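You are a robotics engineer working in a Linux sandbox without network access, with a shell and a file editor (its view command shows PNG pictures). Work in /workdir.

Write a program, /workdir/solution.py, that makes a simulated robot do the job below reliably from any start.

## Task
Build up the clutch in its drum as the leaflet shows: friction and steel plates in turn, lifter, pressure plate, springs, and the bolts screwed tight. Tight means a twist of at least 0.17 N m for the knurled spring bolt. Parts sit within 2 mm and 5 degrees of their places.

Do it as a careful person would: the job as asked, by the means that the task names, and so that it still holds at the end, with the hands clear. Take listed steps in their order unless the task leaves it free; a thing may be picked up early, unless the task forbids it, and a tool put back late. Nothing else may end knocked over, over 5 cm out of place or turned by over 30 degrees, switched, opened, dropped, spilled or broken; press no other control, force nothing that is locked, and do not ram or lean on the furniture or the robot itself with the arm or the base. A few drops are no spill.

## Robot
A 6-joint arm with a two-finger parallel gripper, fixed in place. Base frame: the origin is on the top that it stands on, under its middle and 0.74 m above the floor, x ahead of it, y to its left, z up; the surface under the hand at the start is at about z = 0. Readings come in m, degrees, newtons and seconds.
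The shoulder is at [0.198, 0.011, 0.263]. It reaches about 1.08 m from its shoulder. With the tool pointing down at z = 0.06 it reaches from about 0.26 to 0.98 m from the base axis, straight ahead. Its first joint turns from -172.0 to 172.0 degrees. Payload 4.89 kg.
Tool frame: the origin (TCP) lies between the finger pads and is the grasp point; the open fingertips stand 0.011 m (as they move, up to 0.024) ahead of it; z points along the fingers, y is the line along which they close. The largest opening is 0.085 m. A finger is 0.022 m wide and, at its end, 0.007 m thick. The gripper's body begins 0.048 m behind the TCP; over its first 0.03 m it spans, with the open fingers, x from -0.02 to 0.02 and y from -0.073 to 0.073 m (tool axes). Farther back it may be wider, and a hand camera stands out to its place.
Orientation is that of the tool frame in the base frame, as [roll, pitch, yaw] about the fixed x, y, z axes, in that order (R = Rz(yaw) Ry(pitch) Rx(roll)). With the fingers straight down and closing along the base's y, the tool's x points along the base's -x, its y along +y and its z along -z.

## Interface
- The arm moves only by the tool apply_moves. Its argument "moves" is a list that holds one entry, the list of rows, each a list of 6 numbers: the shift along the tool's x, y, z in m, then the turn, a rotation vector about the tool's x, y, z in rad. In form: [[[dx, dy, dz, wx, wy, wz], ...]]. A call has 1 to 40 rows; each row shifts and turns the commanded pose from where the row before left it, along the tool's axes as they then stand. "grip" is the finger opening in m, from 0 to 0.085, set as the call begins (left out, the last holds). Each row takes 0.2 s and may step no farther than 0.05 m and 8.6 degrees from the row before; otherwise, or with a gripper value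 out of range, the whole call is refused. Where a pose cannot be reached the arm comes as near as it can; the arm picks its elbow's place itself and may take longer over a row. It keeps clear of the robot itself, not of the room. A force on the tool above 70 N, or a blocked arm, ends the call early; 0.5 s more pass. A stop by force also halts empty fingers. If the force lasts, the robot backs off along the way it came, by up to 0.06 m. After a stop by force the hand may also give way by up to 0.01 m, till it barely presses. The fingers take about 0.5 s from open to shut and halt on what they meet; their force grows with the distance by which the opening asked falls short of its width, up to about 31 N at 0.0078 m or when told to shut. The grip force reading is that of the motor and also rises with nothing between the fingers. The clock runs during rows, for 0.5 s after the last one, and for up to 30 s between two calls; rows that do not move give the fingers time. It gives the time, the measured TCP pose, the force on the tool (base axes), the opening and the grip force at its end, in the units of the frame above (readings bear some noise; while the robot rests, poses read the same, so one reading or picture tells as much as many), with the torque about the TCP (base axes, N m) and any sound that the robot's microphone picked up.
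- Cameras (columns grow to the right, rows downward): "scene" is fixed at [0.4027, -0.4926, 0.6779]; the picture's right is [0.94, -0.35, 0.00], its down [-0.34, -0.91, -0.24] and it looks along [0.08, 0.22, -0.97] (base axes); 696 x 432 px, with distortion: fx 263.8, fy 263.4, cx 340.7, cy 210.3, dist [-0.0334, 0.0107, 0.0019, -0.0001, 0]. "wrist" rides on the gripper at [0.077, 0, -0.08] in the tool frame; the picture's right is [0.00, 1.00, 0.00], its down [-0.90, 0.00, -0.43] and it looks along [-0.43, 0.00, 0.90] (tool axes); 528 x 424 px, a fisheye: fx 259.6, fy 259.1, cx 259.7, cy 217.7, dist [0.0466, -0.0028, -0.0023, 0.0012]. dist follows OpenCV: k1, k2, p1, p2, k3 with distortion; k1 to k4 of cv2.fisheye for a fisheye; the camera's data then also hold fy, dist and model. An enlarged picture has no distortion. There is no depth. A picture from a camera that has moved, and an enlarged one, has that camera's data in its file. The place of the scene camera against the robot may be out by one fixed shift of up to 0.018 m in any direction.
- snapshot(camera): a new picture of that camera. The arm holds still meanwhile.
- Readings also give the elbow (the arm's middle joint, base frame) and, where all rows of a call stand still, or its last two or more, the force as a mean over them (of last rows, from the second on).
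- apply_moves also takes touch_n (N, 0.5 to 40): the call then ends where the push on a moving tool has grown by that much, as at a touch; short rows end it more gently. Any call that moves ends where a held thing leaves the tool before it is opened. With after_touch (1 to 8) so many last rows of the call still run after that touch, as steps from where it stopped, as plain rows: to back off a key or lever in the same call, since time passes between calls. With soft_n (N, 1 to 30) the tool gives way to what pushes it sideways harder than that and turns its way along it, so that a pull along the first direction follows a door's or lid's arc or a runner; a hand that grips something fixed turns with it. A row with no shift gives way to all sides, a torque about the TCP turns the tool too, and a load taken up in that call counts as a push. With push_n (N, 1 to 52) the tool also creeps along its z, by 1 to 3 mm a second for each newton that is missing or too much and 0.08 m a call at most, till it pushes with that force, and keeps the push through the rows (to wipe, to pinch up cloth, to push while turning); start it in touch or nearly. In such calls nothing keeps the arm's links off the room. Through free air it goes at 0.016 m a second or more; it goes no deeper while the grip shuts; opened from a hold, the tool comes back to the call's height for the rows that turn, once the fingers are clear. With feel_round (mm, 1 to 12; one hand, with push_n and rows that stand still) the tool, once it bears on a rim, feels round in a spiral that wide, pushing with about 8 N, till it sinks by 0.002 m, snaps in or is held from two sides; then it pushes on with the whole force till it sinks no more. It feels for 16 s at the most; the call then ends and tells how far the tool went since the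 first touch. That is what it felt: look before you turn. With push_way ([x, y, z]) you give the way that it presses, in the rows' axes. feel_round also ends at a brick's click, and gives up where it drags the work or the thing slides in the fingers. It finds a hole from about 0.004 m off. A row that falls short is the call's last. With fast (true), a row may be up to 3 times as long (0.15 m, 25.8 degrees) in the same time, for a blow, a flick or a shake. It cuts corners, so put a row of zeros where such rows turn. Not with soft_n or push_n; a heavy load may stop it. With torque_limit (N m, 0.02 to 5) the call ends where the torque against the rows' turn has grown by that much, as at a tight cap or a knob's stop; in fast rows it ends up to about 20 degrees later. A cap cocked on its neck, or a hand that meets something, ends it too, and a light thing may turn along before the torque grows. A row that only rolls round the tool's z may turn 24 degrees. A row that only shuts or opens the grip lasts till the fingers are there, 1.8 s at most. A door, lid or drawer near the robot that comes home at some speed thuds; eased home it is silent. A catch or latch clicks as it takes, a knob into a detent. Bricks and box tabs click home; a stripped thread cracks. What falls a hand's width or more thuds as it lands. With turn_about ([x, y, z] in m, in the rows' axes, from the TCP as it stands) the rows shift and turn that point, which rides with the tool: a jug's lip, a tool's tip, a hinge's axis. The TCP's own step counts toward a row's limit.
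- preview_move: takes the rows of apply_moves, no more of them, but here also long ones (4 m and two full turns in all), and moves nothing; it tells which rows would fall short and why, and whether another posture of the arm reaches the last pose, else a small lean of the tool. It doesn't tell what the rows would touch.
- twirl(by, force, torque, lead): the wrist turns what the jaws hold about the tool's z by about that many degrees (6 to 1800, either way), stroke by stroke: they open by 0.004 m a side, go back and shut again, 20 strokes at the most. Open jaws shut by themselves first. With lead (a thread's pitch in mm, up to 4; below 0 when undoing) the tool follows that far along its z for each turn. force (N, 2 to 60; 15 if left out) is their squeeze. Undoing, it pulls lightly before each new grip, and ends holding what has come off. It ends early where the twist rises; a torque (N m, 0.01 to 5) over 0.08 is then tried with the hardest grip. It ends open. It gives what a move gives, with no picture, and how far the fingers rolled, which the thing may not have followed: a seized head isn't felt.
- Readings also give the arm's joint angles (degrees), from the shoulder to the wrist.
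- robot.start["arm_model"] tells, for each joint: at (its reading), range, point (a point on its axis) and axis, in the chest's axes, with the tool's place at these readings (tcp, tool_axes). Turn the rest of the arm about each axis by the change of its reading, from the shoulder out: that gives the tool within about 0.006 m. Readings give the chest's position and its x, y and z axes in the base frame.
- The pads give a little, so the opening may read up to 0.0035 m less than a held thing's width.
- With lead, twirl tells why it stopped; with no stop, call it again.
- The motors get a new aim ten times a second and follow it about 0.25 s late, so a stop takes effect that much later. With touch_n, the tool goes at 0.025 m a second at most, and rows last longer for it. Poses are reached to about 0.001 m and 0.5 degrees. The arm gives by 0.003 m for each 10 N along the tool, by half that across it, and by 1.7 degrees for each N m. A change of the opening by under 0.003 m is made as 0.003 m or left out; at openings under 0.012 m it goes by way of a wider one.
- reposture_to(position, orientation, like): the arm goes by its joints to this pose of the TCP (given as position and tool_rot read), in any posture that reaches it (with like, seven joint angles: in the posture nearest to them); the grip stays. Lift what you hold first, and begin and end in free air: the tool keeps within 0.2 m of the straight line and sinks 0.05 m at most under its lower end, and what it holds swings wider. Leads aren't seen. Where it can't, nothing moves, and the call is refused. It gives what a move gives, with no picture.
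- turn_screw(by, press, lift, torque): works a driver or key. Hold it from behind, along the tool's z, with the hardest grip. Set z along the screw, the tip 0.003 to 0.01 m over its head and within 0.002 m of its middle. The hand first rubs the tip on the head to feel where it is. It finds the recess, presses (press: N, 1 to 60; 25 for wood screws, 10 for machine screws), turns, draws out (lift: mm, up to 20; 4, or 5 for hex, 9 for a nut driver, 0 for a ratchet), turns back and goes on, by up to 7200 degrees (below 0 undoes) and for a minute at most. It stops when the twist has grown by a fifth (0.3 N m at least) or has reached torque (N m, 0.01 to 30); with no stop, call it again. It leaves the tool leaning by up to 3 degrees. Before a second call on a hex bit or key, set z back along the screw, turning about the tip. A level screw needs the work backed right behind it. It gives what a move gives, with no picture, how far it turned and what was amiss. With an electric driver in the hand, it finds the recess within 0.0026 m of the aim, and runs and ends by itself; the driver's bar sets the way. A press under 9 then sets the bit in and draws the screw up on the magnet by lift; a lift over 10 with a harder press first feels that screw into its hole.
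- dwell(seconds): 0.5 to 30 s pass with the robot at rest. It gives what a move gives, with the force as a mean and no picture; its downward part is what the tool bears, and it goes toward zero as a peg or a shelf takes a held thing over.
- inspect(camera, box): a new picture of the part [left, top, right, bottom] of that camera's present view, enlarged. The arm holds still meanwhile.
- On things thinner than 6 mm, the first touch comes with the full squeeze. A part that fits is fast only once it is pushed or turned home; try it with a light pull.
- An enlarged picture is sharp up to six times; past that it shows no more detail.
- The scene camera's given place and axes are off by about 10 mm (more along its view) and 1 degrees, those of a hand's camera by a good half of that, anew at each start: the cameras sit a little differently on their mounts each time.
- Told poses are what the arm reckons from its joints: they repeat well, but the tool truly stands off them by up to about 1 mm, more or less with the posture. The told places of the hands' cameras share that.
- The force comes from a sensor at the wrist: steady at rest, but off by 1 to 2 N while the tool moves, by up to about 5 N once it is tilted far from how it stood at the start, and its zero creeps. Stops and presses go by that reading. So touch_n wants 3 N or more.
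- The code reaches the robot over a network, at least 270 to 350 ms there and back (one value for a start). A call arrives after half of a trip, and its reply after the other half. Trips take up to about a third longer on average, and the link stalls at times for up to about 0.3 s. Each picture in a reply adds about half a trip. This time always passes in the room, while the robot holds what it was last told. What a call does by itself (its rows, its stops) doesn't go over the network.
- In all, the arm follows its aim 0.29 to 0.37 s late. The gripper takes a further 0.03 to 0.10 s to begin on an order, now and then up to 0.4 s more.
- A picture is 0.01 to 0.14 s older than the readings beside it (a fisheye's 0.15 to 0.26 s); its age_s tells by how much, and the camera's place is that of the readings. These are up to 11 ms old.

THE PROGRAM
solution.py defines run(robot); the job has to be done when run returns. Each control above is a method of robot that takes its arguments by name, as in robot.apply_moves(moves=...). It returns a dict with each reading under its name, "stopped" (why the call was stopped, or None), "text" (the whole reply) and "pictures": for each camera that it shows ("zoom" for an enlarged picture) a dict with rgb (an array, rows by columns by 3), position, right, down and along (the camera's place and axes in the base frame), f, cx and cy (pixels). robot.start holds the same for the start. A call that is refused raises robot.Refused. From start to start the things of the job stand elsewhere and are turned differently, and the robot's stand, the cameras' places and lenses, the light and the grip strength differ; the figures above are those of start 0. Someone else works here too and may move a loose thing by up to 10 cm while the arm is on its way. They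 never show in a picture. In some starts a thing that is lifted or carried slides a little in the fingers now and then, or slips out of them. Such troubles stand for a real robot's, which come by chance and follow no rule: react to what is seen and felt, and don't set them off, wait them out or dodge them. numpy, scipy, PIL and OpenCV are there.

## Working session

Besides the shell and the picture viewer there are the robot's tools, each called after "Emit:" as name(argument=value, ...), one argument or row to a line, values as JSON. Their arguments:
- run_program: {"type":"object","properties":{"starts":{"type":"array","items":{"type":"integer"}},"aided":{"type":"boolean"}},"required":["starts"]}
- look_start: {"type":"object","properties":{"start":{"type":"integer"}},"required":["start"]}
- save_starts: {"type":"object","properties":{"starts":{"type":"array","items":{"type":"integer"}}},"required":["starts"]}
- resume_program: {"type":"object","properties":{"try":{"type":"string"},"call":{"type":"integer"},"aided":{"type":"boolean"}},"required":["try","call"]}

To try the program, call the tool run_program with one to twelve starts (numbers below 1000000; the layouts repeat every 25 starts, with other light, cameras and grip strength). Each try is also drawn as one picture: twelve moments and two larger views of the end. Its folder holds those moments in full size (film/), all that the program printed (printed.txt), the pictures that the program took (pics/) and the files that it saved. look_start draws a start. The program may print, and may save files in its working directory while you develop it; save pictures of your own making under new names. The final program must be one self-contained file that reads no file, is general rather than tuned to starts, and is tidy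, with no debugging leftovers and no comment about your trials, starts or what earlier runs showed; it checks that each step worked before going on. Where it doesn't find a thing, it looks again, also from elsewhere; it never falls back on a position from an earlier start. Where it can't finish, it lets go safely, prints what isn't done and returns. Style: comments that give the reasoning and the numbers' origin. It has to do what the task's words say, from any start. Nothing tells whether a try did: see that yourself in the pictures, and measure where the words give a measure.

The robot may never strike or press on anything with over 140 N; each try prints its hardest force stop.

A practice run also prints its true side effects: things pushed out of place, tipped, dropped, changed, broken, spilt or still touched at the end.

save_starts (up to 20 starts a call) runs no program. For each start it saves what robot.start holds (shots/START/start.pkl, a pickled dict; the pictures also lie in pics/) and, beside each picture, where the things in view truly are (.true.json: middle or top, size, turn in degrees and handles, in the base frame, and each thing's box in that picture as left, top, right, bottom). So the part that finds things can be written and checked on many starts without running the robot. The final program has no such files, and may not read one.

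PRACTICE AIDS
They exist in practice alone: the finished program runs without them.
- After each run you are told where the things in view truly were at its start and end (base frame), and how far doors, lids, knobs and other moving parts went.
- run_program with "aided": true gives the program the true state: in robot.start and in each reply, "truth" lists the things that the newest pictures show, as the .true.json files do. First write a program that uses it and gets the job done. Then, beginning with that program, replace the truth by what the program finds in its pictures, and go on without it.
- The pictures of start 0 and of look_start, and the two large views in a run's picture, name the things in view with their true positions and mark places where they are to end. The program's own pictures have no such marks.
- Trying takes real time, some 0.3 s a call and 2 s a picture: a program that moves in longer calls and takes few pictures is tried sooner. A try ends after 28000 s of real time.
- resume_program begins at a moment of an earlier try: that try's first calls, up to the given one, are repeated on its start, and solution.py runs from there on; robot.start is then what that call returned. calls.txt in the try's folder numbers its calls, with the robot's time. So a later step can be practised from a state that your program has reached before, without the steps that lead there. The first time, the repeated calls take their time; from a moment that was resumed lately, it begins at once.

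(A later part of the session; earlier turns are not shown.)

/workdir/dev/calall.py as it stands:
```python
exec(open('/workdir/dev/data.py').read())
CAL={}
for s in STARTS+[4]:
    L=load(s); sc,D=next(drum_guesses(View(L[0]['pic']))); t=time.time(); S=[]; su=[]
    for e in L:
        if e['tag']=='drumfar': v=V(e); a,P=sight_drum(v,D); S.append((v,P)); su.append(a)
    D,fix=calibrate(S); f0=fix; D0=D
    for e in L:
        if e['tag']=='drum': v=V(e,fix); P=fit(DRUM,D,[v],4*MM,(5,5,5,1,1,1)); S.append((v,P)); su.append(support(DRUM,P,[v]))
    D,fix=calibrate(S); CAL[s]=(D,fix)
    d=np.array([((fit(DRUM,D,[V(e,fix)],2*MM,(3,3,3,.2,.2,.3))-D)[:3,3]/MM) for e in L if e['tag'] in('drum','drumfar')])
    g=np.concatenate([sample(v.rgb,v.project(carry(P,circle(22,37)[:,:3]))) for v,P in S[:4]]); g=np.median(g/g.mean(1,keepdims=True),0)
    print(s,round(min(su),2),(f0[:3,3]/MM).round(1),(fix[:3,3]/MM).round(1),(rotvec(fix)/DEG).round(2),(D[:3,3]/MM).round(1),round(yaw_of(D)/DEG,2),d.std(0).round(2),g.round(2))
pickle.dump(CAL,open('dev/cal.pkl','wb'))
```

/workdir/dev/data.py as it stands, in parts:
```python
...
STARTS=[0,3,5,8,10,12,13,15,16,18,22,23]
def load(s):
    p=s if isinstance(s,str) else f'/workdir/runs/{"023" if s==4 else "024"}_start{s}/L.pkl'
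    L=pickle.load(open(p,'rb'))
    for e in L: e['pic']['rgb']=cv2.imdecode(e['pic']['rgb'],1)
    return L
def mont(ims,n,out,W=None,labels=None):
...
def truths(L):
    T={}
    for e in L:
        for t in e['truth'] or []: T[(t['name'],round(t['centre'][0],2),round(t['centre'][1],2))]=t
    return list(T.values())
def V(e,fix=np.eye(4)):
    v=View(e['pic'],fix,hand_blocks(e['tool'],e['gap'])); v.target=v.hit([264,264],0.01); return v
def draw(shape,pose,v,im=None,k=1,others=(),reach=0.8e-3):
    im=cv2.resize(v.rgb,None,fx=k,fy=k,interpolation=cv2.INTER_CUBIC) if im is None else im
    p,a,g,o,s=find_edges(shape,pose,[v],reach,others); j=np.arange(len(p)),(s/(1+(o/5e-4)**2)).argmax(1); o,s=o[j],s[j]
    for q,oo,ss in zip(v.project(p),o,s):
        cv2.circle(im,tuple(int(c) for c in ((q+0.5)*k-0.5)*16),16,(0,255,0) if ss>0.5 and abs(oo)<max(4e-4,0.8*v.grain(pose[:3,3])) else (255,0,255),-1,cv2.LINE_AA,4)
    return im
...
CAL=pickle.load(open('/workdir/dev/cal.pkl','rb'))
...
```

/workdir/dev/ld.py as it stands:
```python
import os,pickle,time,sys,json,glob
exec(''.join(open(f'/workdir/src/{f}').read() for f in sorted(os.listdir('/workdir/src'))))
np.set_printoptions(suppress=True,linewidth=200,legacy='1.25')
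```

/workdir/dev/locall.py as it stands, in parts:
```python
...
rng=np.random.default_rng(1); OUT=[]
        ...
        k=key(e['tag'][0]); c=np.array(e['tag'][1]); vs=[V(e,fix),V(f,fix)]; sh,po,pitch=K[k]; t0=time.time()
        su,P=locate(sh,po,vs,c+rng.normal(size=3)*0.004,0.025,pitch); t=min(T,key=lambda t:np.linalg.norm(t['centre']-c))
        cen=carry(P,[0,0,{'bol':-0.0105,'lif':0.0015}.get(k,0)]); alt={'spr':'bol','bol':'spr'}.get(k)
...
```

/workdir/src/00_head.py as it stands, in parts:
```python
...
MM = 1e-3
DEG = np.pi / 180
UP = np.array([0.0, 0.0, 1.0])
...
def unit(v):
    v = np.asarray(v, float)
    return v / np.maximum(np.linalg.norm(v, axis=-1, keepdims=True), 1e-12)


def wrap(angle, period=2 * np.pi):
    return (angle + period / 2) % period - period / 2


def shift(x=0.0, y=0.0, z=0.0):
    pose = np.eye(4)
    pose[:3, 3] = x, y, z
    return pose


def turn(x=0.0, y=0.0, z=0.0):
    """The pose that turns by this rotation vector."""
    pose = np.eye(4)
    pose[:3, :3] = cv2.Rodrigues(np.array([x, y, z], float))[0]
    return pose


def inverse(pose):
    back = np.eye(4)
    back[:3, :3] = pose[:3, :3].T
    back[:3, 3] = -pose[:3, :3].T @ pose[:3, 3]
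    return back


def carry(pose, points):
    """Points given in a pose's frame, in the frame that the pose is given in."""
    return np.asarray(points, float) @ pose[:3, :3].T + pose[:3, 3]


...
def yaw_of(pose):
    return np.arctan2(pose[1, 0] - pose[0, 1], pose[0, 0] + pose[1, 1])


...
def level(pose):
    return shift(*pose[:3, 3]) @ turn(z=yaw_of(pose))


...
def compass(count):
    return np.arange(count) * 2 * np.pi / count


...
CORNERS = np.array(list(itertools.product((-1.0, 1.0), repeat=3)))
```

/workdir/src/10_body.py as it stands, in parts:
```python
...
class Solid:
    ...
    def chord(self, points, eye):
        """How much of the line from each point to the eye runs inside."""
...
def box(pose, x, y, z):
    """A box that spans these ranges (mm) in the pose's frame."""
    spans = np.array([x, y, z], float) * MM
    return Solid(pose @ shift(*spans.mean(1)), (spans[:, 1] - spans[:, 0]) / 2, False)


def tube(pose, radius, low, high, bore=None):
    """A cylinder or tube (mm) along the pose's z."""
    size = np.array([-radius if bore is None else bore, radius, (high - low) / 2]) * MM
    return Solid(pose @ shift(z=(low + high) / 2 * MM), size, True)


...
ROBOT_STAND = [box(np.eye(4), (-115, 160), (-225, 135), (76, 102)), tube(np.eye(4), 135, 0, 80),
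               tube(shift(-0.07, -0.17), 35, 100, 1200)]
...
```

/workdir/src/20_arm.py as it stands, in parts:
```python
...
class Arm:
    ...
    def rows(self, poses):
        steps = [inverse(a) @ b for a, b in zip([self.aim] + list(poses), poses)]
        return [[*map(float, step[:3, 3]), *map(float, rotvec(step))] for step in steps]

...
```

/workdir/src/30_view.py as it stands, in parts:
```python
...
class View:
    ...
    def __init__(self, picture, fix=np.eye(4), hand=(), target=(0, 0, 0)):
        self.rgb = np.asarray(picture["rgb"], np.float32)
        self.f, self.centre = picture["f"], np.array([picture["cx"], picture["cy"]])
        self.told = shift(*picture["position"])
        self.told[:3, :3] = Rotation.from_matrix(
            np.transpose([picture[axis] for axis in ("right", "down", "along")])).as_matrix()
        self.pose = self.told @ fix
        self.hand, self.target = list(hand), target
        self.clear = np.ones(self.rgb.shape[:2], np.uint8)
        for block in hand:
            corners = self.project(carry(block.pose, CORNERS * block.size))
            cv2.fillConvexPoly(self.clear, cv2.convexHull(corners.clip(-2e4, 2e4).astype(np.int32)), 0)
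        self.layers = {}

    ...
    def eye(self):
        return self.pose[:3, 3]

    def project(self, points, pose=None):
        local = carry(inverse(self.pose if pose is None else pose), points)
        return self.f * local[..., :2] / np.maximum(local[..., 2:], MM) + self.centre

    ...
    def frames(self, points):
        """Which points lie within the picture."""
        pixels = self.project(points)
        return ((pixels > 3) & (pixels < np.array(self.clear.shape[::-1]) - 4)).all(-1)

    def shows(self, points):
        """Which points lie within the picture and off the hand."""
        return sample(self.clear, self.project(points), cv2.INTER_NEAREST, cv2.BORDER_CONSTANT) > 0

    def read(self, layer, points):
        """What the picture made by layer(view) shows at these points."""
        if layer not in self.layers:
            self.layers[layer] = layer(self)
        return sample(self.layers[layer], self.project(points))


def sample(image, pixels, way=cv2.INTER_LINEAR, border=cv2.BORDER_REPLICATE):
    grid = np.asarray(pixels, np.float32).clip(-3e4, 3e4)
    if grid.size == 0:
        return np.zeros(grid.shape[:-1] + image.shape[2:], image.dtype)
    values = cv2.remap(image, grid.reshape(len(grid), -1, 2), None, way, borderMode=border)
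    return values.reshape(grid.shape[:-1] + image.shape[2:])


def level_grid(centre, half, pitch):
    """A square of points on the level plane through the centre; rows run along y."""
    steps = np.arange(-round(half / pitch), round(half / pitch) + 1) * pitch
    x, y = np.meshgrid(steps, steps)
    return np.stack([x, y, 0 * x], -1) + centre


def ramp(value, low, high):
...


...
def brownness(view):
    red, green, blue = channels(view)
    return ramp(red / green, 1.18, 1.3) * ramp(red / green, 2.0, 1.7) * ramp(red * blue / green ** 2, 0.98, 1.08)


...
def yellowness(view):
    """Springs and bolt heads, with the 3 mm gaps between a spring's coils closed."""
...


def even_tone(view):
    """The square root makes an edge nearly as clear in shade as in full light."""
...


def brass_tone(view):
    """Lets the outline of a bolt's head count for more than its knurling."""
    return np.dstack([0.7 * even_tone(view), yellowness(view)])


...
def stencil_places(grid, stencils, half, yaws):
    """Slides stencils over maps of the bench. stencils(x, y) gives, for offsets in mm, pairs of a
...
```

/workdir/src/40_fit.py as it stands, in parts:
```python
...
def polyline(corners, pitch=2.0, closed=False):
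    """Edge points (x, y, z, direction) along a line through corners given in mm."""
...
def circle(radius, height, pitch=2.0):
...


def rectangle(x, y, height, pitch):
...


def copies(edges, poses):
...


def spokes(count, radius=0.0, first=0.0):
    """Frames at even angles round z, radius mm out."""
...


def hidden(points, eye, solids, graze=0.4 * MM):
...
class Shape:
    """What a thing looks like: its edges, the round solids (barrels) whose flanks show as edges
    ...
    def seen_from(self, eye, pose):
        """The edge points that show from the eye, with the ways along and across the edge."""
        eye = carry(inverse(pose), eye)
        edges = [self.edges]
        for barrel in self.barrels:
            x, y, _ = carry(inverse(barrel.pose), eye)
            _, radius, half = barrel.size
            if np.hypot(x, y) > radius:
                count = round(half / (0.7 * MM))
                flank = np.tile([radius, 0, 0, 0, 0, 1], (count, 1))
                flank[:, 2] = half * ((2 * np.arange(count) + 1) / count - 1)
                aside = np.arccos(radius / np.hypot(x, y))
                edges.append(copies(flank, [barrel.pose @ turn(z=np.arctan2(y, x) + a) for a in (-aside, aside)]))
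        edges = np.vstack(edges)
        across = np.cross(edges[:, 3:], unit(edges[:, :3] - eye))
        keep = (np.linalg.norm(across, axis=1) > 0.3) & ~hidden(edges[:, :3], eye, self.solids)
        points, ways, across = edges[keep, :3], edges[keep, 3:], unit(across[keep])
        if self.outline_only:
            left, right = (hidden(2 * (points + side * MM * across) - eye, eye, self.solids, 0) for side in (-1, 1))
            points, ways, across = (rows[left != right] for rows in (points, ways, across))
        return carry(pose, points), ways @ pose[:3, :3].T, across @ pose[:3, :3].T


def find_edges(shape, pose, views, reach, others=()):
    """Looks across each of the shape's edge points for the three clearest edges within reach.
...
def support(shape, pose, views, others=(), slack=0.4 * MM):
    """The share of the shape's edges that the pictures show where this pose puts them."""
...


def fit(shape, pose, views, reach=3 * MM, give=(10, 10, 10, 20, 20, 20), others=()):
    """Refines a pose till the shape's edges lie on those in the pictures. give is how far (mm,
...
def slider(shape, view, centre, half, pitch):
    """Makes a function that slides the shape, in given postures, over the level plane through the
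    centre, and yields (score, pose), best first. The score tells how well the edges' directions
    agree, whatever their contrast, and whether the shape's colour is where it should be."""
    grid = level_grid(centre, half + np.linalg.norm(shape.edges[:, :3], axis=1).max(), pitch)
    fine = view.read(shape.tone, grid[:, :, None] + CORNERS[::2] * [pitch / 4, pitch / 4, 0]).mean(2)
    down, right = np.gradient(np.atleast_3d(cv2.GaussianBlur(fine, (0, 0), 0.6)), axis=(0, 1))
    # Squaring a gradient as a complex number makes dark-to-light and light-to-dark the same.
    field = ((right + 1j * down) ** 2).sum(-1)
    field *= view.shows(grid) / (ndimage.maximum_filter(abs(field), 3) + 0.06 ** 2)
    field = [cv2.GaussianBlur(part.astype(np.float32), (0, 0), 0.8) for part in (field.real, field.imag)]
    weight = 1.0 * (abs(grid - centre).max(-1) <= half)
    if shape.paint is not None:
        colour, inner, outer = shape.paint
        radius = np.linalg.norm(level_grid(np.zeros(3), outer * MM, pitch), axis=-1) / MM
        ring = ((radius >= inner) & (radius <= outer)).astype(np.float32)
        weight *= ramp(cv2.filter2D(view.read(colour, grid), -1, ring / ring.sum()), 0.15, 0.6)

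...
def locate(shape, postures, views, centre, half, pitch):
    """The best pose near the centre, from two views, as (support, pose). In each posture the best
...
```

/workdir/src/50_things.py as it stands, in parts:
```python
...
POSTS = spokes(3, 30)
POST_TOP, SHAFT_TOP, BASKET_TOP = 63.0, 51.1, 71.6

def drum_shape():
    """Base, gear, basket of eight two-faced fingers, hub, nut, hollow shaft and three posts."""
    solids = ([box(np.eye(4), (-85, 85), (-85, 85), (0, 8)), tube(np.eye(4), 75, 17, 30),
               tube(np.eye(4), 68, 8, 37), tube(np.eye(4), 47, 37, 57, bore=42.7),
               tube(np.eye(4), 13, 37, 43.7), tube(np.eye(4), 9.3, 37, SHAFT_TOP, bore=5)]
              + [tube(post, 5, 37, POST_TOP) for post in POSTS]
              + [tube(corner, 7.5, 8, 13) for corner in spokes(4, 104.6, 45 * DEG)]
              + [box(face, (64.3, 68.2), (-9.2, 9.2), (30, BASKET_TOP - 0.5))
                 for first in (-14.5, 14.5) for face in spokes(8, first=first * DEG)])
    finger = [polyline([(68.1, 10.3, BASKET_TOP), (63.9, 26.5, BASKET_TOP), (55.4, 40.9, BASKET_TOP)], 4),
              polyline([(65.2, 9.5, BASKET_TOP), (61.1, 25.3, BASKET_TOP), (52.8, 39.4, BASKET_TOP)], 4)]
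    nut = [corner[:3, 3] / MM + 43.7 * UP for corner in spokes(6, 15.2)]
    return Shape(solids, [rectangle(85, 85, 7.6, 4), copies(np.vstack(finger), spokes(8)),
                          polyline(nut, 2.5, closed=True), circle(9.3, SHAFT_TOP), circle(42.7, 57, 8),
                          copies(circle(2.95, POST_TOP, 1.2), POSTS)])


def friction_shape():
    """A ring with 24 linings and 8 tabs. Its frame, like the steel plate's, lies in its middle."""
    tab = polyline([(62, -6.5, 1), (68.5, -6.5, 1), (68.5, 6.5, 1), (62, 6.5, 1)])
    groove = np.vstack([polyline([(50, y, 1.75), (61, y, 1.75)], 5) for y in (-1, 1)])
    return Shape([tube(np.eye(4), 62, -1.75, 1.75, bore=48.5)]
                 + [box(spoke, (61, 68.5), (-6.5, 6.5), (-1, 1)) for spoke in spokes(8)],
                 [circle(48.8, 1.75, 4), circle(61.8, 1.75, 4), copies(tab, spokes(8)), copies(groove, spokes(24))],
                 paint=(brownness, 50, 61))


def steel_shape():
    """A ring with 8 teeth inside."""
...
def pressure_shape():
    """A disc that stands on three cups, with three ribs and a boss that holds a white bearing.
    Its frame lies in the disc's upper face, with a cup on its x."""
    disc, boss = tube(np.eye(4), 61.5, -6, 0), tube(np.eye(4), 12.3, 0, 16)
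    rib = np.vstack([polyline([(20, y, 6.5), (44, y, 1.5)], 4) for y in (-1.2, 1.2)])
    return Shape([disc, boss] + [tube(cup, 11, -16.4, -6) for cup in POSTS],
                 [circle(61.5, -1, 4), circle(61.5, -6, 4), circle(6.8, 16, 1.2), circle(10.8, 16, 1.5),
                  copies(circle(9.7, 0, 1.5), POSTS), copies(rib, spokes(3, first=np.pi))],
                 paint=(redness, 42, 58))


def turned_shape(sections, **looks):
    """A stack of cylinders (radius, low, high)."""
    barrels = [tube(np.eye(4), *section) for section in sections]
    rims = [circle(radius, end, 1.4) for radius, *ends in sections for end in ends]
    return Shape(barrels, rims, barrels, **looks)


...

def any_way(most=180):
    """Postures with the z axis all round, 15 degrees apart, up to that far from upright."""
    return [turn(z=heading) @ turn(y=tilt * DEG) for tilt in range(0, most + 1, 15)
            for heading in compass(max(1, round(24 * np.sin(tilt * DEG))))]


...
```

View /tmp/a.png

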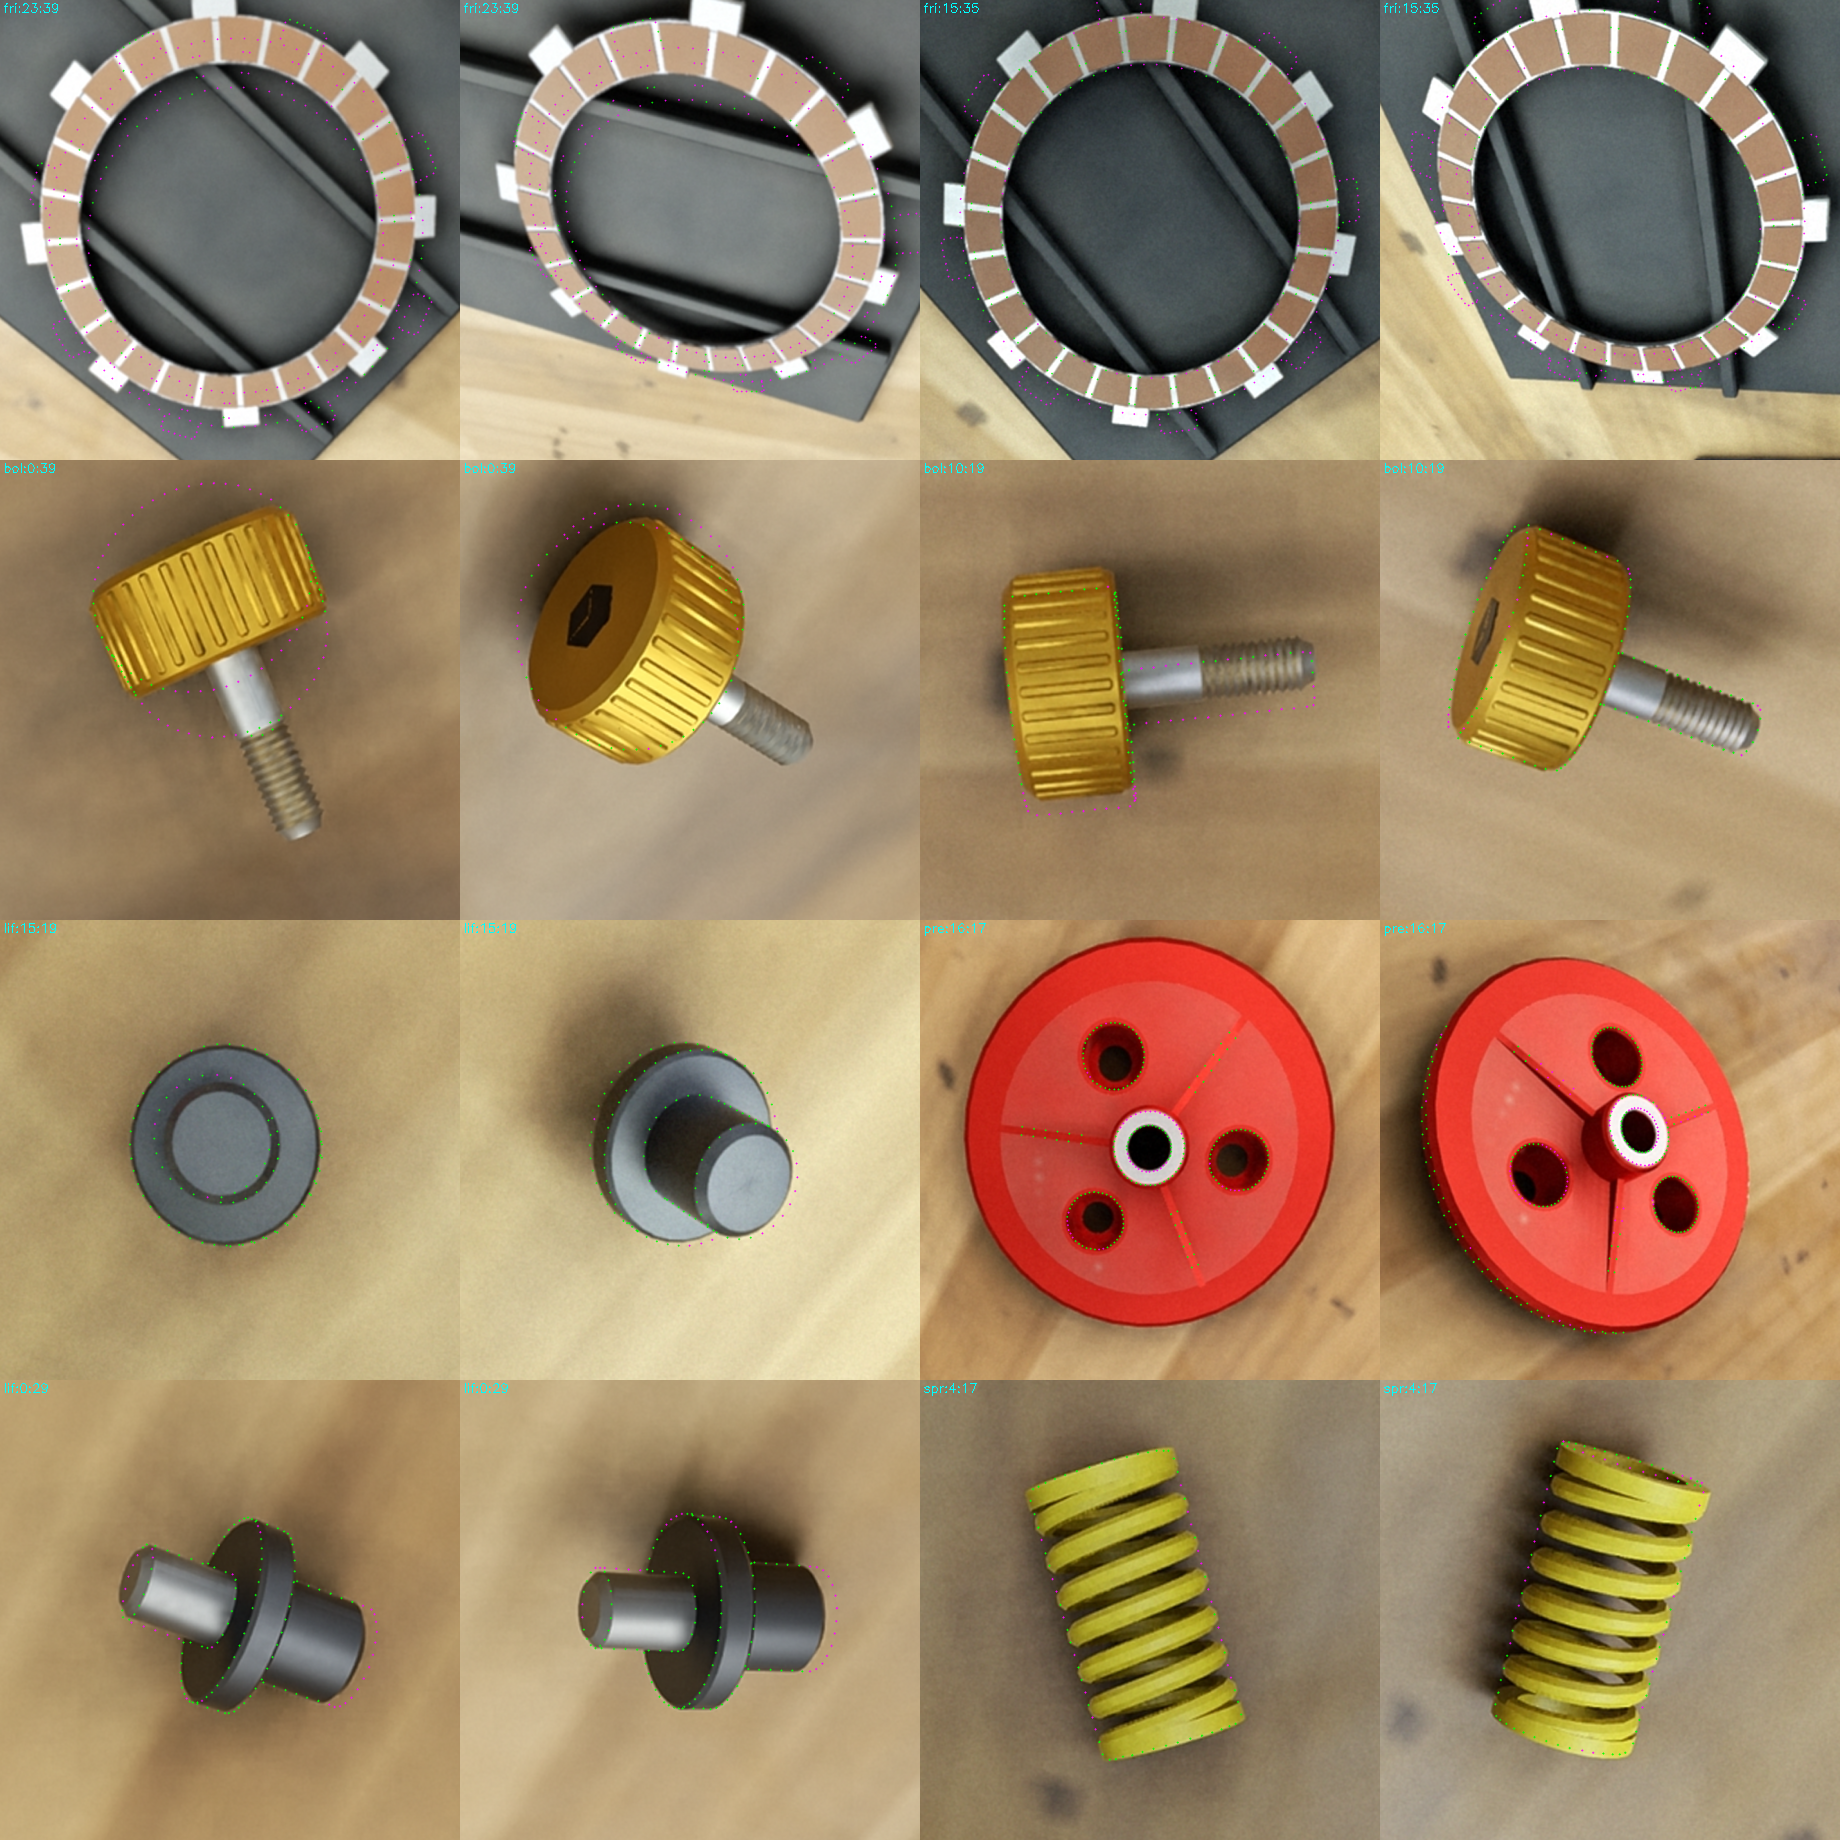

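```bash
cd /workdir && python3 - <<'E'
p='/workdir/src/50_things.py'; s=open(p).read()
i=s.index('def turned_shape'); j=s.index('def any_way')
s=s[:i]+'''def turned_shape(profile, **looks):
    """A round part, from its profile: (radius, height) of each rim, from the bottom up."""
    steps = [(a, b) for a, b in zip(profile, profile[1:]) if a[1] < b[1]]
    solids = [tube(np.eye(4), min(a[0], b[0]), a[1], b[1]) for a, b in steps]
    barrels = [solid for solid, (a, b) in zip(solids, steps) if a[0] == b[0]]
    return Shape(solids, [circle(*rim, 1.6) for rim in profile], barrels, **looks)


DRUM = drum_shape()
FRICTION_SHAPE, STEEL_SHAPE, PRESSURE_SHAPE = friction_shape(), steel_shape(), pressure_shape()
LIFTER_SHAPE = turned_shape([(3, -12), (4.25, -10.8), (4.25, -2), (10.4, -1.8), (10.4, 1.8), (5.9, 2), (5.9, 13.8),
                             (4.8, 15)], paint=(darkness, 0, 6))
SPRING_SHAPE = turned_shape([(8.1, -15), (8.1, 15)], paint=(yellowness, 0, 8), tone=yellowness, outline_only=True)
BOLT_SHAPE = turned_shape([(2.2, -27), (3, -26), (3, -6), (11, -6), (12, -5), (12, 5), (11, 6)],
                          paint=(yellowness, 0, 8), tone=brass_tone, outline_only=True)


'''+s[j:]
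s=s.replace("copies(tab, spokes(8)), copies(groove, spokes(24))]","copies(np.vstack([tab, groove]), spokes(8))]").replace("(61, y, 1.75)], 5)","(61, y, 1.75)], 3)")
s=s.replace("""    disc, boss = tube(np.eye(4), 61.5, -6, 0), tube(np.eye(4), 12.3, 0, 16)
""","""    body = [tube(np.eye(4), 61.5, -6, -1), tube(np.eye(4), 60, -1, 0), tube(np.eye(4), 12.3, 0, 15)]
""").replace("Shape([disc, boss] +","Shape(body +")
open(p,'w').write(s)
p='/workdir/src/30_view.py'; s=open(p).read()
s=s.replace('''    """Lets the outline of a bolt's head count for more than its knurling."""
    return np.dstack([0.7 * even_tone(view), yellowness(view)])''','''    """Paints a bolt's head flat, as its knurling would be taken for its outline."""
    head = yellowness(view)[..., None]
    return even_tone(view) * (1 - head) + head * np.float32([3, 2.6, 0.5])''')
open(p,'w').write(s)
p='/workdir/src/40_fit.py'; s=open(p).read()
s=s.replace("hidden(2 * (points + side * MM * across) - eye, eye, self.solids, 0) for side in (-1, 1))","hidden(2 * (points + side * across) - eye, eye, self.solids, 0)\n                           for side in (-0.3 * MM, 0.3 * MM))")
s=s.replace("maximum_filter(abs(field), 3) + 0.06 ** 2","maximum_filter(abs(field), 5) + 0.08 ** 2")
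open(p,'w').write(s)
p='/workdir/dev/locall.py'; s=open(p).read()
s=s.replace("su,P=locate(sh,po,vs,c+rng.normal(size=3)*0.004,0.025,pitch);","su,P=locate(sh,po,vs,c+rng.normal(size=3)*0.004,0.025,pitch); su,P=max((su,P),locate(sh,po,vs,P[:3,3],0.012,pitch),key=lambda a:a[0]);")
open(p,'w').write(s)
E
python3 dev/locall.py fri ste pre lif & python3 dev/locall.py spr bol; wait
cat > dev/dims.py <<'E'
exec(open('/workdir/dev/data.py').read())
SH={'fri':FRICTION_SHAPE,'ste':STEEL_SHAPE,'pre':PRESSURE_SHAPE,'lif':LIFTER_SHAPE,'spr':SPRING_SHAPE,'bol':BOLT_SHAPE}
LL={s:load(s) for s in STARTS+[4]}
for k in sys.argv[1:]:
    sh=SH[k]; rows=[]; names={}
    for o in pickle.load(open(f'dev/loc_{k}.pkl','rb')):
        if o['su']<0.55: continue
        P=o['P']; vs=[V(LL[o['s']][o['i']+j],CAL[o['s']][1]) for j in(0,1)]
        if o['t']['tilt']==0: P=fit(sh,level(P),vs,give=(5,5,5,.1,.1,3))
        p,a,gr,of,c=find_edges(sh,P,vs,0.9*MM); loc=carry(inverse(P),p); al=a@P[:3,:3]
        d=np.linalg.norm(loc[:,None]-sh.edges[None,:,:3],axis=-1); idx=d.argmin(1); flank=d.min(1)>1e-6
        out=np.where(flank[:,None],unit(loc*[1,1,0]),np.cross(sh.edges[idx,3:],UP)); r=np.hypot(*loc[:,:2].T)/MM
        conc=abs((out*unit(loc*[1,1,0])).sum(1))>0.99999
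        g=np.array([names.setdefault((round(rr,1) if cc else 'x','flank' if f else round(z/MM,1) if cc or k!='pre' or abs(z)<1e-6 else 'rib'),len(names)) for rr,z,f,cc in zip(r,loc[:,2],flank,conc)])
        rows.append((g,(al*out).sum(1),al[:,2],np.c_[al,np.cross(loc,al)/MM*DEG],of[:,0]/MM,c[:,0]/(gr/MM)**2,o['t']['tilt']==0))
    ng=2*len(names); Js=[]
    for g,a,b,J,y,w,_ in rows:
        M=np.zeros((len(g),ng)); M[np.arange(len(g)),2*g]=a; M[np.arange(len(g)),2*g+1]=b; Js.append(np.c_[M,J])
    xs=[np.zeros(ng+6)]*len(rows)
    for it in range(8):
        H=np.eye(ng)*3.; gq=np.zeros(ng); keep=[]
        for J,x,(g,_,_,_,y,w,fl) in zip(Js,xs,rows):
            w=w/(1+((y-J@x)/0.4)**2)**2; M=(J.T*w)@J+np.diag([0]*ng+[.1,.1,.1]+[1e3 if fl else .1]*2+[.1]); r=(J.T*w)@y
            Ci=np.linalg.inv(M[ng:,ng:]); B=M[:ng,ng:]; H+=M[:ng,:ng]-B@Ci@B.T; gq+=r[:ng]-B@Ci@r[ng:]; keep.append((Ci,B,r))
        m=np.linalg.solve(H,gq); xs=[np.r_[m,Ci@(r[ng:]-B.T@m)] for Ci,B,r in keep]
    res=np.concatenate([R[4]-J@x for R,J,x in zip(rows,Js,xs)]); gg=np.concatenate([R[0] for R in rows])
    print(k,{n:(*m[2*g:2*g+2].round(2),np.median(abs(res[gg==g])).round(2)) for n,g in names.items()})
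E
python3 dev/dims.py fri ste pre lif spr bol
```

```text
fri 39 support [0.23 0.68 0.79 0.89] alt [0. 0.] err [-0.05  0.31 -0.73] [0.93 1.09 0.42] t 0.9
   23 39 0.23 [-4.7  5.2  1.1] 3 0
ste 26 support [0.85 0.87 0.94 0.99] alt [0. 0.] err [-0.03  0.23 -0.53] [0.47 0.52 0.32] t 0.9
pre 12 support [0.68 0.69 0.73 0.82] alt [0. 0.] err [0.21 0.1  0.82] [0.67 0.83 0.25] t 1.0
lif 13 support [0.74 0.75 0.85 0.93] alt [0. 0.] err [ 0.1   0.21 -0.37] [0.56 0.91 0.57] t 2.2
   0 29 0.76 [ 0.1  1.9 -0.8] 110 111
spr 39 support [0.65 0.73 0.83 0.89] alt [0. 0.] err [-0.09  0.07 -0.09] [0.52 0.6  0.43] t 1.1
   12 21 0.85 [-0.3 -0.6 -0.4] 94 90
   15 37 0.85 [-0.3 -0.2 -0.8] 85 90
   16 33 0.88 [-0.7 -1.4  0.4] 87 90
bol 37 support [0.76 0.82 0.87 0.97] alt [0. 0.] err [ 0.03  0.05 -0.62] [0.64 0.58 0.42] t 3.2
   5 30 0.9 [ 0.   0.7 -0.7] 93 90
   22 17 0.88 [-0.3 -0.4 -1.8] 89 90
fri {(48.8, 1.7): (0.24, -0.39, 0.12), (48.8, 1.8): (0.25, -0.32, 0.11), (61.8, 1.7): (0.41, -0.21, 0.14), (61.8, 1.8): (0.4, -0.21, 0.14), ('x', 1.0): (0.07, 0.5, 0.15), ('x', 1.7): (-0.01, 0.07, 0.11), ('x', 1.8): (-0.0, 0.02, 0.1)}
ste {(62.0, 1.0): (0.04, 0.21, 0.1), (48.5, 1.0): (-0.16, 0.07, 0.11), ('x', 1.0): (0.01, -0.26, 0.12)}
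pre {(61.5, -1.0): (-0.3, 0.63, 0.09), (6.8, 16.0): (-0.38, -0.12, 0.13), (10.8, 16.0): (0.29, 0.29, 0.11), (39.7, -0.0): (0.31, -0.05, 0.24), ('x', 0.0): (0.04, 0.21, 0.26), ('x', 'rib'): (0.01, -0.21, 0.13), (61.5, -6.0): (-0.6, -0.78, 0.13)}
lif {(3.0, -12.0): (0.04, -0.55, 0.11), (4.2, -10.8): (-0.22, -0.45, 0.2), (4.3, -10.8): (-0.29, -0.47, 0.18), (4.2, -2.0): (-0.31, 0.51, 0.04), (4.3, -2.0): (-0.18, 0.4, 0.09), (10.4, -1.8): (-0.26, 0.27, 0.12), (10.4, 1.8): (0.02, 0.31, 0.09), (5.9, 13.8): (0.02, -0.22, 0.15), (4.8, 15.0): (0.23, -0.37, 0.09), (4.2, 'flank'): (-0.25, -0.0, 0.08), (4.3, 'flank'): (-0.23, 0.0, 0.09), (10.4, 'flank'): (-0.03, 0.0, 0.1), (5.9, 'flank'): (0.02, -0.0, 0.07), (5.9, 2.0): (-0.01, 0.47, 0.04)}
spr {(8.1, -15.0): (0.28, -0.03, 0.1), (8.1, 15.0): (0.26, 0.05, 0.11), (8.1, 'flank'): (0.06, 0.0, 0.18)}
bol {(2.2, -27.0): (-0.22, 0.0, 0.12), (3.0, -26.0): (-0.09, 0.39, 0.15), (11.0, -6.0): (0.39, 0.06, 0.11), (12.0, -5.0): (-0.17, -0.49, 0.1), (12.0, 5.0): (-0.26, 0.01, 0.12), (11.0, 6.0): (-0.36, 0.03, 0.09), (3.0, 'flank'): (-0.16, -0.0, 0.16), (12.0, 'flank'): (0.05, 0.0, 0.1)}
```

```bash
cd /workdir && python3 - <<'E'
p='/workdir/src/50_things.py'; s=open(p).read()
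s=s.replace("63.0, 51.1, 71.6","63.4, 51.5, 72.0").replace("85, 85, 7.6, 4","85, 85, 8, 4").replace("43.7","44").replace("47, 37, 57, bore","47, 37, 57.4, bore").replace("circle(42.7, 57, 8)","circle(42.7, 57.4, 8)")
s=s.replace("[(62, -6.5, 1), (68.5, -6.5, 1), (68.5, 6.5, 1), (62, 6.5, 1)]","[(62, -6.5, 1.5), (68.5, -6.5, 1.5), (68.5, 6.5, 1.5), (62, 6.5, 1.5)]").replace("tube(np.eye(4), 62, -1.75, 1.75, bore=48.5)","tube(np.eye(4), 62, -1.75, 1.5, bore=49)").replace("circle(48.8, 1.75, 4), circle(61.8, 1.75, 4)","circle(49, 1.5, 4), circle(62.2, 1.5, 4)").replace("(-6.5, 6.5), (-1, 1))","(-6.5, 6.5), (-1.5, 1.5))")
s=s.replace("tube(np.eye(4), 61.5, -6, -1), tube(np.eye(4), 60, -1, 0),","tube(np.eye(4), 61, -6.8, -0.4),").replace("circle(61.5, -1, 4), circle(61.5, -6, 4), circle(6.8, 16, 1.2), circle(10.8, 16, 1.5)","circle(61.2, -0.4, 4), circle(61, -6.8, 4), circle(6.4, 16, 1.2), circle(11.1, 16.2, 1.5)").replace("circle(9.7, 0, 1.5)","circle(9.8, 0, 1.5)").replace("11, -16.4, -6)","11, -17, -6)")
s=s.replace("""[(3, -12), (4.25, -10.8), (4.25, -2), (10.4, -1.8), (10.4, 1.8), (5.9, 2), (5.9, 13.8),
                             (4.8, 15)]""","""[(3, -12.7), (4, -11.5), (4, -1.8), (10.4, -1.8), (10.4, 1.8), (5.9, 2.1), (5.9, 13.3),
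                             (5, 14.4)]""").replace("(8.1, -15), (8.1, 15)","(8.25, -15), (8.25, 15)").replace("[(2.2, -27), (3, -26), (3, -6), (11, -6), (12, -5), (12, 5), (11, 6)]","[(2, -27), (2.85, -25.7), (2.85, -6), (11.4, -6), (12, -5.4), (12, 4.8), (10.7, 6)]")
open(p,'w').write(s)
E
python3 dev/calall.py >/dev/null
cat > /tmp/a.py <<'E'
exec(open('/workdir/dev/data.py').read())
LL={s:load(s) for s in STARTS+[4]}
for k,r in (('fri',55),('ste',55),('pre',50),('lif',3)):
    C=[]
    for o in pickle.load(open(f'dev/loc_{k}.pkl','rb')):
        for j in (0,1):
            v=V(LL[o['s']][o['i']+j],CAL[o['s']][1]); c=np.median(v.read(raw,np.array(o['t']['centre'])+circle(r,1,1)[:,:3]),0)+6; C.append([c.mean()-6,c[0]/c[1],c[1]/c[2],c[0]/c[2],c[0]*c[2]/c[1]**2])
    print(k,'\n',np.percentile(C,[0,5,50,95,100],axis=0).round(2).T)
C=[]
for k in ('spr','bol'):
  for o in pickle.load(open(f'dev/loc_{k}.pkl','rb')):
    if o['t']['centre'][2]>0.0125: continue
    v=V(LL[o['s']][o['i']],CAL[o['s']][1]); c=np.median(v.rgb.reshape(-1,3),0)+6; C.append([c.mean()-6,c[0]/c[1],c[1]/c[2],c[0]/c[2],c[0]*c[2]/c[1]**2])
print('wood\n',np.percentile(C,[0,5,50,95,100],axis=0).round(2).T)
for s in LL:
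    D=CAL[s][0]; B=inverse(D@turn(z=-np.pi/2))
    print(s,*[f"{t['name'][:4]}{(carry(B,t['centre'])[:2]/MM).round().astype(int)}{int(wrap(t['yaw']*DEG+yaw_of(B),np.pi)/DEG)}"+(f"{t['size'][:2]}" if 'mat' in t['name'] else '') for t in sorted(truths(LL[s]),key=lambda t:(t['name'],t['size'][0])) if any(k in t['name'] for k in('mat','stand','leaf'))])
E
python3 /tmp/a.py
```

```text
fri 
 [[ 77.54  92.27 125.83 160.07 178.59]
 [  1.14   1.18   1.28   1.37   1.42]
 [  1.09   1.11   1.26   1.34   1.38]
 [  1.26   1.34   1.6    1.81   1.89]
 [  0.95   0.97   1.03   1.1    1.13]]
ste 
 [[108.61 142.73 205.62 248.69 254.87]
 [  0.9    0.91   0.97   1.01   1.01]
 [  0.9    0.91   0.98   1.02   1.03]
 [  0.81   0.83   0.95   1.02   1.04]
 [  0.94   0.94   0.99   1.01   1.03]]
pre 
 [[ 62.04  63.95  83.41 113.99 124.47]
 [  3.24   3.28   4.14   4.97   5.17]
 [  1.08   1.12   1.22   1.39   1.41]
 [  3.85   3.98   4.95   6.8    7.2 ]
 [  2.61   2.69   3.39   3.9    4.09]]
lif 
 [[ 16.01  19.1   59.77  94.72 119.58]
 [  0.92   0.93   1.     1.19   1.31]
 [  0.81   0.84   0.99   1.29   1.38]
 [  0.75   0.84   1.     1.44   1.81]
 [  0.86   0.88   0.99   1.12   1.46]]
wood
 [[ 75.33  98.5  128.5  162.75 176.67]
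 [  1.08   1.1    1.18   1.29   1.3 ]
 [  1.13   1.21   1.41   1.54   1.59]
 [  1.26   1.36   1.67   1.94   2.06]
 [  0.76   0.79   0.85   0.92   1.05]]
0 leaf[-18 318]0 ribb[199 121]0[0.165, 0.157] ribb[-334   -6]12[0.335, 0.325] smal[258 -73]3
3 leaf[  1 314]0 ribb[200 119]0[0.165, 0.157] ribb[-316  -60]-11[0.335, 0.325] smal[261 -50]-3
5 leaf[  1 314]0 ribb[217 103]-3[0.165, 0.157] ribb[-310  -21]-12[0.335, 0.325] smal[255 -61]0
8 leaf[  1 315]0 ribb[202 120]4[0.165, 0.157] ribb[-287  -77]4[0.335, 0.325] smal[278 -50]3
10 leaf[ -2 313]0 ribb[199 118]0[0.165, 0.157] ribb[-315   17]5[0.335, 0.325] smal[235 -62]2
12 leaf[  2 314]0 ribb[201 118]0[0.165, 0.157] ribb[-289  -32]3[0.335, 0.325] smal[255 -61]0
13 leaf[ -1 314]0 ribb[228 109]0[0.165, 0.157] ribb[-333  -20]4[0.335, 0.325] smal[256 -59]0
15 leaf[  1 314]0 ribb[201 118]0[0.165, 0.157] ribb[-292   21]-7[0.335, 0.325] smal[255 -60]0
16 leaf[ -2 313]0 ribb[212 112]-4[0.165, 0.157] ribb[-311  -18]0[0.335, 0.325] smal[231 -58]-3
18 leaf[ 19 317]0 ribb[201 119]0[0.165, 0.157] ribb[-324  -13]-18[0.335, 0.325] smal[269 -64]-2
22 leaf[  0 314]0 ribb[236 116]4[0.165, 0.157] ribb[-308   -4]2[0.335, 0.325] smal[240 -55]-1
23 leaf[  1 314]0 ribb[201 118]0[0.165, 0.157] ribb[-305   -2]-12[0.335, 0.325] smal[243 -45]0
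4 leaf[ -1 313]0 ribb[209 118]8[0.165, 0.157] ribb[-312   -7]0[0.335, 0.325] smal[256 -61]0
```

```bash
cd /workdir && python3 - <<'E'
p='/workdir/src/30_view.py'; s=open(p).read()
s=s.replace("ramp(red / green, 1.18, 1.3) * ramp(red / green, 2.0, 1.7) * ramp(red * blue / green ** 2, 0.98, 1.08)","ramp(red / blue, 1.14, 1.26) * ramp(red / green, 2.2, 1.8) * ramp(red * blue / green ** 2, 0.88, 0.96)")
s=s.replace('''    def shows(self, points):
        """Which points lie within the picture and off the hand."""
        return sample(self.clear, self.project(points), cv2.INTER_NEAREST, cv2.BORDER_CONSTANT) > 0
''','''    def shows(self, points, solids=()):
        """Which points lie within the picture, and off the outlines of the hand and these solids."""
        clear = np.ones(self.rgb.shape[:2], np.uint8)
        for block in self.hand:
            corners = self.project(carry(block.pose, CORNERS * block.size))
            cv2.fillConvexPoly(clear, cv2.convexHull(corners.clip(-2e4, 2e4).astype(np.int32)), 0)
        shown = sample(clear, self.project(points), cv2.INTER_NEAREST, cv2.BORDER_CONSTANT) > 0
        for solid in solids:
            shown[shown] = solid.chord(points[shown], self.eye) == 0
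        return shown
''')
i=s.index("        self.clear = np.ones"); j=s.index("        self.layers")
s=s[:i]+s[j:]
s=s.replace("np.array(self.clear.shape[::-1])","np.array(self.rgb.shape[1::-1])")
open(p,'w').write(s)
p='/workdir/src/50_things.py'; s=open(p).read()
s+='''

class Fixture(Shape):
    """A thing that stays where it is. marks(x, y) tells, for offsets in mm, which regions of the
    bench should show a colour (True) and which should not (False) where it stands."""

    def __init__(self, name, solids, edges, marks, barrels=(), ribs=()):
        super().__init__(solids, edges, barrels)
        self.name, self.marks, self.ribs = name, marks, ribs

    def find(self, views, centre, solids):
        """Its best pose in pictures that each show some of the bench, as (support, pose)."""
        grid = level_grid(centre + 10 * MM * UP, 0.72, 4 * MM)
        # A place is read mostly from the picture that saw it from nearest by.
        weights = [view.shows(grid, solids) / np.linalg.norm(grid - view.eye, axis=-1) ** 12 for view in views]
        maps = {}

        def stencils(x, y):
            for region, colour, wanted in self.marks(x, y):
                if colour not in maps:
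                    total = sum(weight * view.read(colour, grid) for weight, view in zip(weights, views))
                    maps[colour] = [np.float32((share + 0.15) / (sum(weights) + 1))
                                    for share in (sum(weights) - total, total)]
                yield region, maps[colour][wanted]

        half = np.linalg.norm(self.edges[:, :2], axis=1).max() + 0.04
        poses = [fit(self, pose @ quarter, views, 10 * MM, (15, 15, 0.2, 0.1, 0.1, 4), solids)
                 for _, pose in itertools.islice(stencil_places(grid, stencils, half, compass(90)), 2)
                 for quarter in spokes(4)[:2 if self.ribs else 1]]
        return max(((support(self, pose, views, solids, MM), level(pose)) for pose in poses),
                   key=lambda place: place[0])


def leaflet_fixture():
    """A sheet 420 mm wide that leans back by 30 degrees; its frame lies in the middle of its foot,
    with y to the back. The solids also keep the arm off the wall behind it and off the back of the
    bench, where cans stand."""
    sheet = turn(x=60 * DEG)
    solids = [box(sheet, (-212, 212), (0, 308), (-150, 4)), box(np.eye(4), (-3000, 3000), (80, 200), (0, 230)),
              box(np.eye(4), (-3000, 3000), (160, 900), (0, 2000))]
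    edges = copies(polyline([(-210, 120, 3), (-210, 0, 3), (210, 0, 3), (210, 120, 3)], 8), [sheet])

    def marks(x, y):
        return [((abs(x) < 205) & (y > 2) & (y < 14), paleness, True),
                ((abs(x) < 205) & (y > 2) & (y < 90), woodness, False),
                ((abs(x) < 205) & (y > -25) & (y < -5), woodness, True),
                ((abs(x) > 222) & (abs(x) < 260) & (y > -10) & (y < 14), paleness, False)]

    return Fixture("leaflet", solids, [edges], marks)


def stand_fixture():
    """A wooden board with four black sockets and three steel pegs."""
    sockets = [shift(x * MM, -25 * MM) for x in (-90, -30, 30, 90)]
    pegs = [shift(x * MM, 28 * MM) for x in (-60, 0, 60)]
    barrels = [tube(socket, 8.4, 8, 30) for socket in sockets] + [tube(peg, 4.3, 8, 16) for peg in pegs]
    edges = [rectangle(120, 50, 8, 8), copies(circle(8.4, 30), sockets), copies(circle(4, 16), pegs)]

    def marks(x, y):
        socket, peg = (np.min([np.hypot(x - at[0, 3] / MM, y - at[1, 3] / MM) for at in row], 0)
                       for row in (sockets, pegs))
        return [(socket < 7, darkness, True), (peg < 6, woodness, False),
                ((abs(x) < 120) & (abs(y) < 50) & (socket > 18), woodness, True),
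                ((socket > 18) & (socket < 30), darkness, False)]

    return Fixture("stand", [box(np.eye(4), (-120, 120), (-50, 50), (0, 8))] + barrels, edges, marks, barrels)


def mat_fixture(length, width, ribs):
    """A dark mat (half sizes) with pairs of ribs along its x, on which the plates lie."""
    solids = ([box(np.eye(4), (-length, length), (-width, width), (0, 6))]
              + [box(np.eye(4), (3 - length, length - 3), (y - 2.5, y + 2.5), (6, 14)) for y in ribs])
    edges = [rectangle(length, width, 6, 8)] + [copies(rectangle(length - 3, 2.5, 14, 12), [shift(y=y * MM)])
                                                for y in ribs]

    def marks(x, y):
        beyond = np.maximum(abs(x) - length, abs(y) - width)
        sides = [side & (beyond > 4) & (beyond < 20) for side in (x > length, x < -length, y > width, y < -width)]
        return ([((beyond > -14) & (beyond < -2), darkness, True), (beyond < 0, darkness, True)]
                + [(side, woodness, True) for side in sides])

    return Fixture("mat", solids, edges, marks, ribs=ribs)


LEAFLET = leaflet_fixture()
LOW_FIXTURES = [mat_fixture(167.5, 162.5, (-115, -53, 53, 115)), mat_fixture(82.5, 78.5, (-31, 31)), stand_fixture()]
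'''
open(p,'w').write(s)
E
cat > /tmp/a.py <<'E'
exec(open('/workdir/dev/data.py').read())
ims=[]; FX={}
for s in STARTS[int(sys.argv[1])::2]:
    L=load(s); D,fix=CAL[s]; T=truths(L); W=ROBOT_STAND+[tube(D,70,0,72)]; out=[]; FX[s]=[]
    for F in [LEAFLET]+LOW_FIXTURES:
        vs=[V(e,fix) for e in L if e['tag'] in (('wide',) if F is LEAFLET else ('wide','survey'))]; t0=time.time()
        su,P=F.find(vs,D[:3,3],W); t=min([t for t in T if F.name in t['name']],key=lambda t:np.linalg.norm(t['centre']-P[:3,3])); FX[s].append(P)
        out.append(f"{F.name} {su:.2f} {(carry(inverse(P),t['centre'])[:2]/MM).round(1)} {wrap(t['yaw']*DEG-yaw_of(P),np.pi)/DEG:.1f} t{time.time()-t0:.0f}")
        if F is LEAFLET and s in(0,16): ims.append(draw(F,P,vs[0],k=2))
    print(s,*out)
pickle.dump(FX,open(f'dev/fx{sys.argv[1]}.pkl','wb'))
if ims: mont([i[:400] for i in ims],1,'/tmp/a.png')
E
export OMP_NUM_THREADS=1; python3 /tmp/a.py 0 & python3 /tmp/a.py 1; wait
```

```text
<string>:786: RuntimeWarning: Mean of empty slice.
numpy/_core/_methods.py:136: RuntimeWarning: invalid value encountered in divide
  ret = um.true_divide(
Traceback (most recent call last):
  File "/tmp/a.py", line 7, in <module>
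    su,P=F.find(vs,D[:3,3],W); t=min([t for t in T if F.name in t['name']],key=lambda t:np.linalg.norm(t['centre']-P[:3,3])); FX[s].append(P)
         ~~~~~~^^^^^^^^^^^^^^
  File "<string>", line 1075, in find
  File "<string>", line 874, in fit
  File "<string>", line 839, in find_edges
  File "<string>", line 787, in hidden
ValueError: zero-size array to reduction operation maximum which has no identity
<string>:786: RuntimeWarning: Mean of empty slice.
numpy/_core/_methods.py:136: RuntimeWarning: invalid value encountered in divide
  ret = um.true_divide(
Traceback (most recent call last):
  File "/tmp/a.py", line 7, in <module>
    su,P=F.find(vs,D[:3,3],W); t=min([t for t in T if F.name in t['name']],key=lambda t:np.linalg.norm(t['centre']-P[:3,3])); FX[s].append(P)
         ~~~~~~^^^^^^^^^^^^^^
  File "<string>", line 1075, in find
  File "<string>", line 874, in fit
  File "<string>", line 839, in find_edges
  File "<string>", line 787, in hidden
ValueError: zero-size array to reduction operation maximum which has no identity
```

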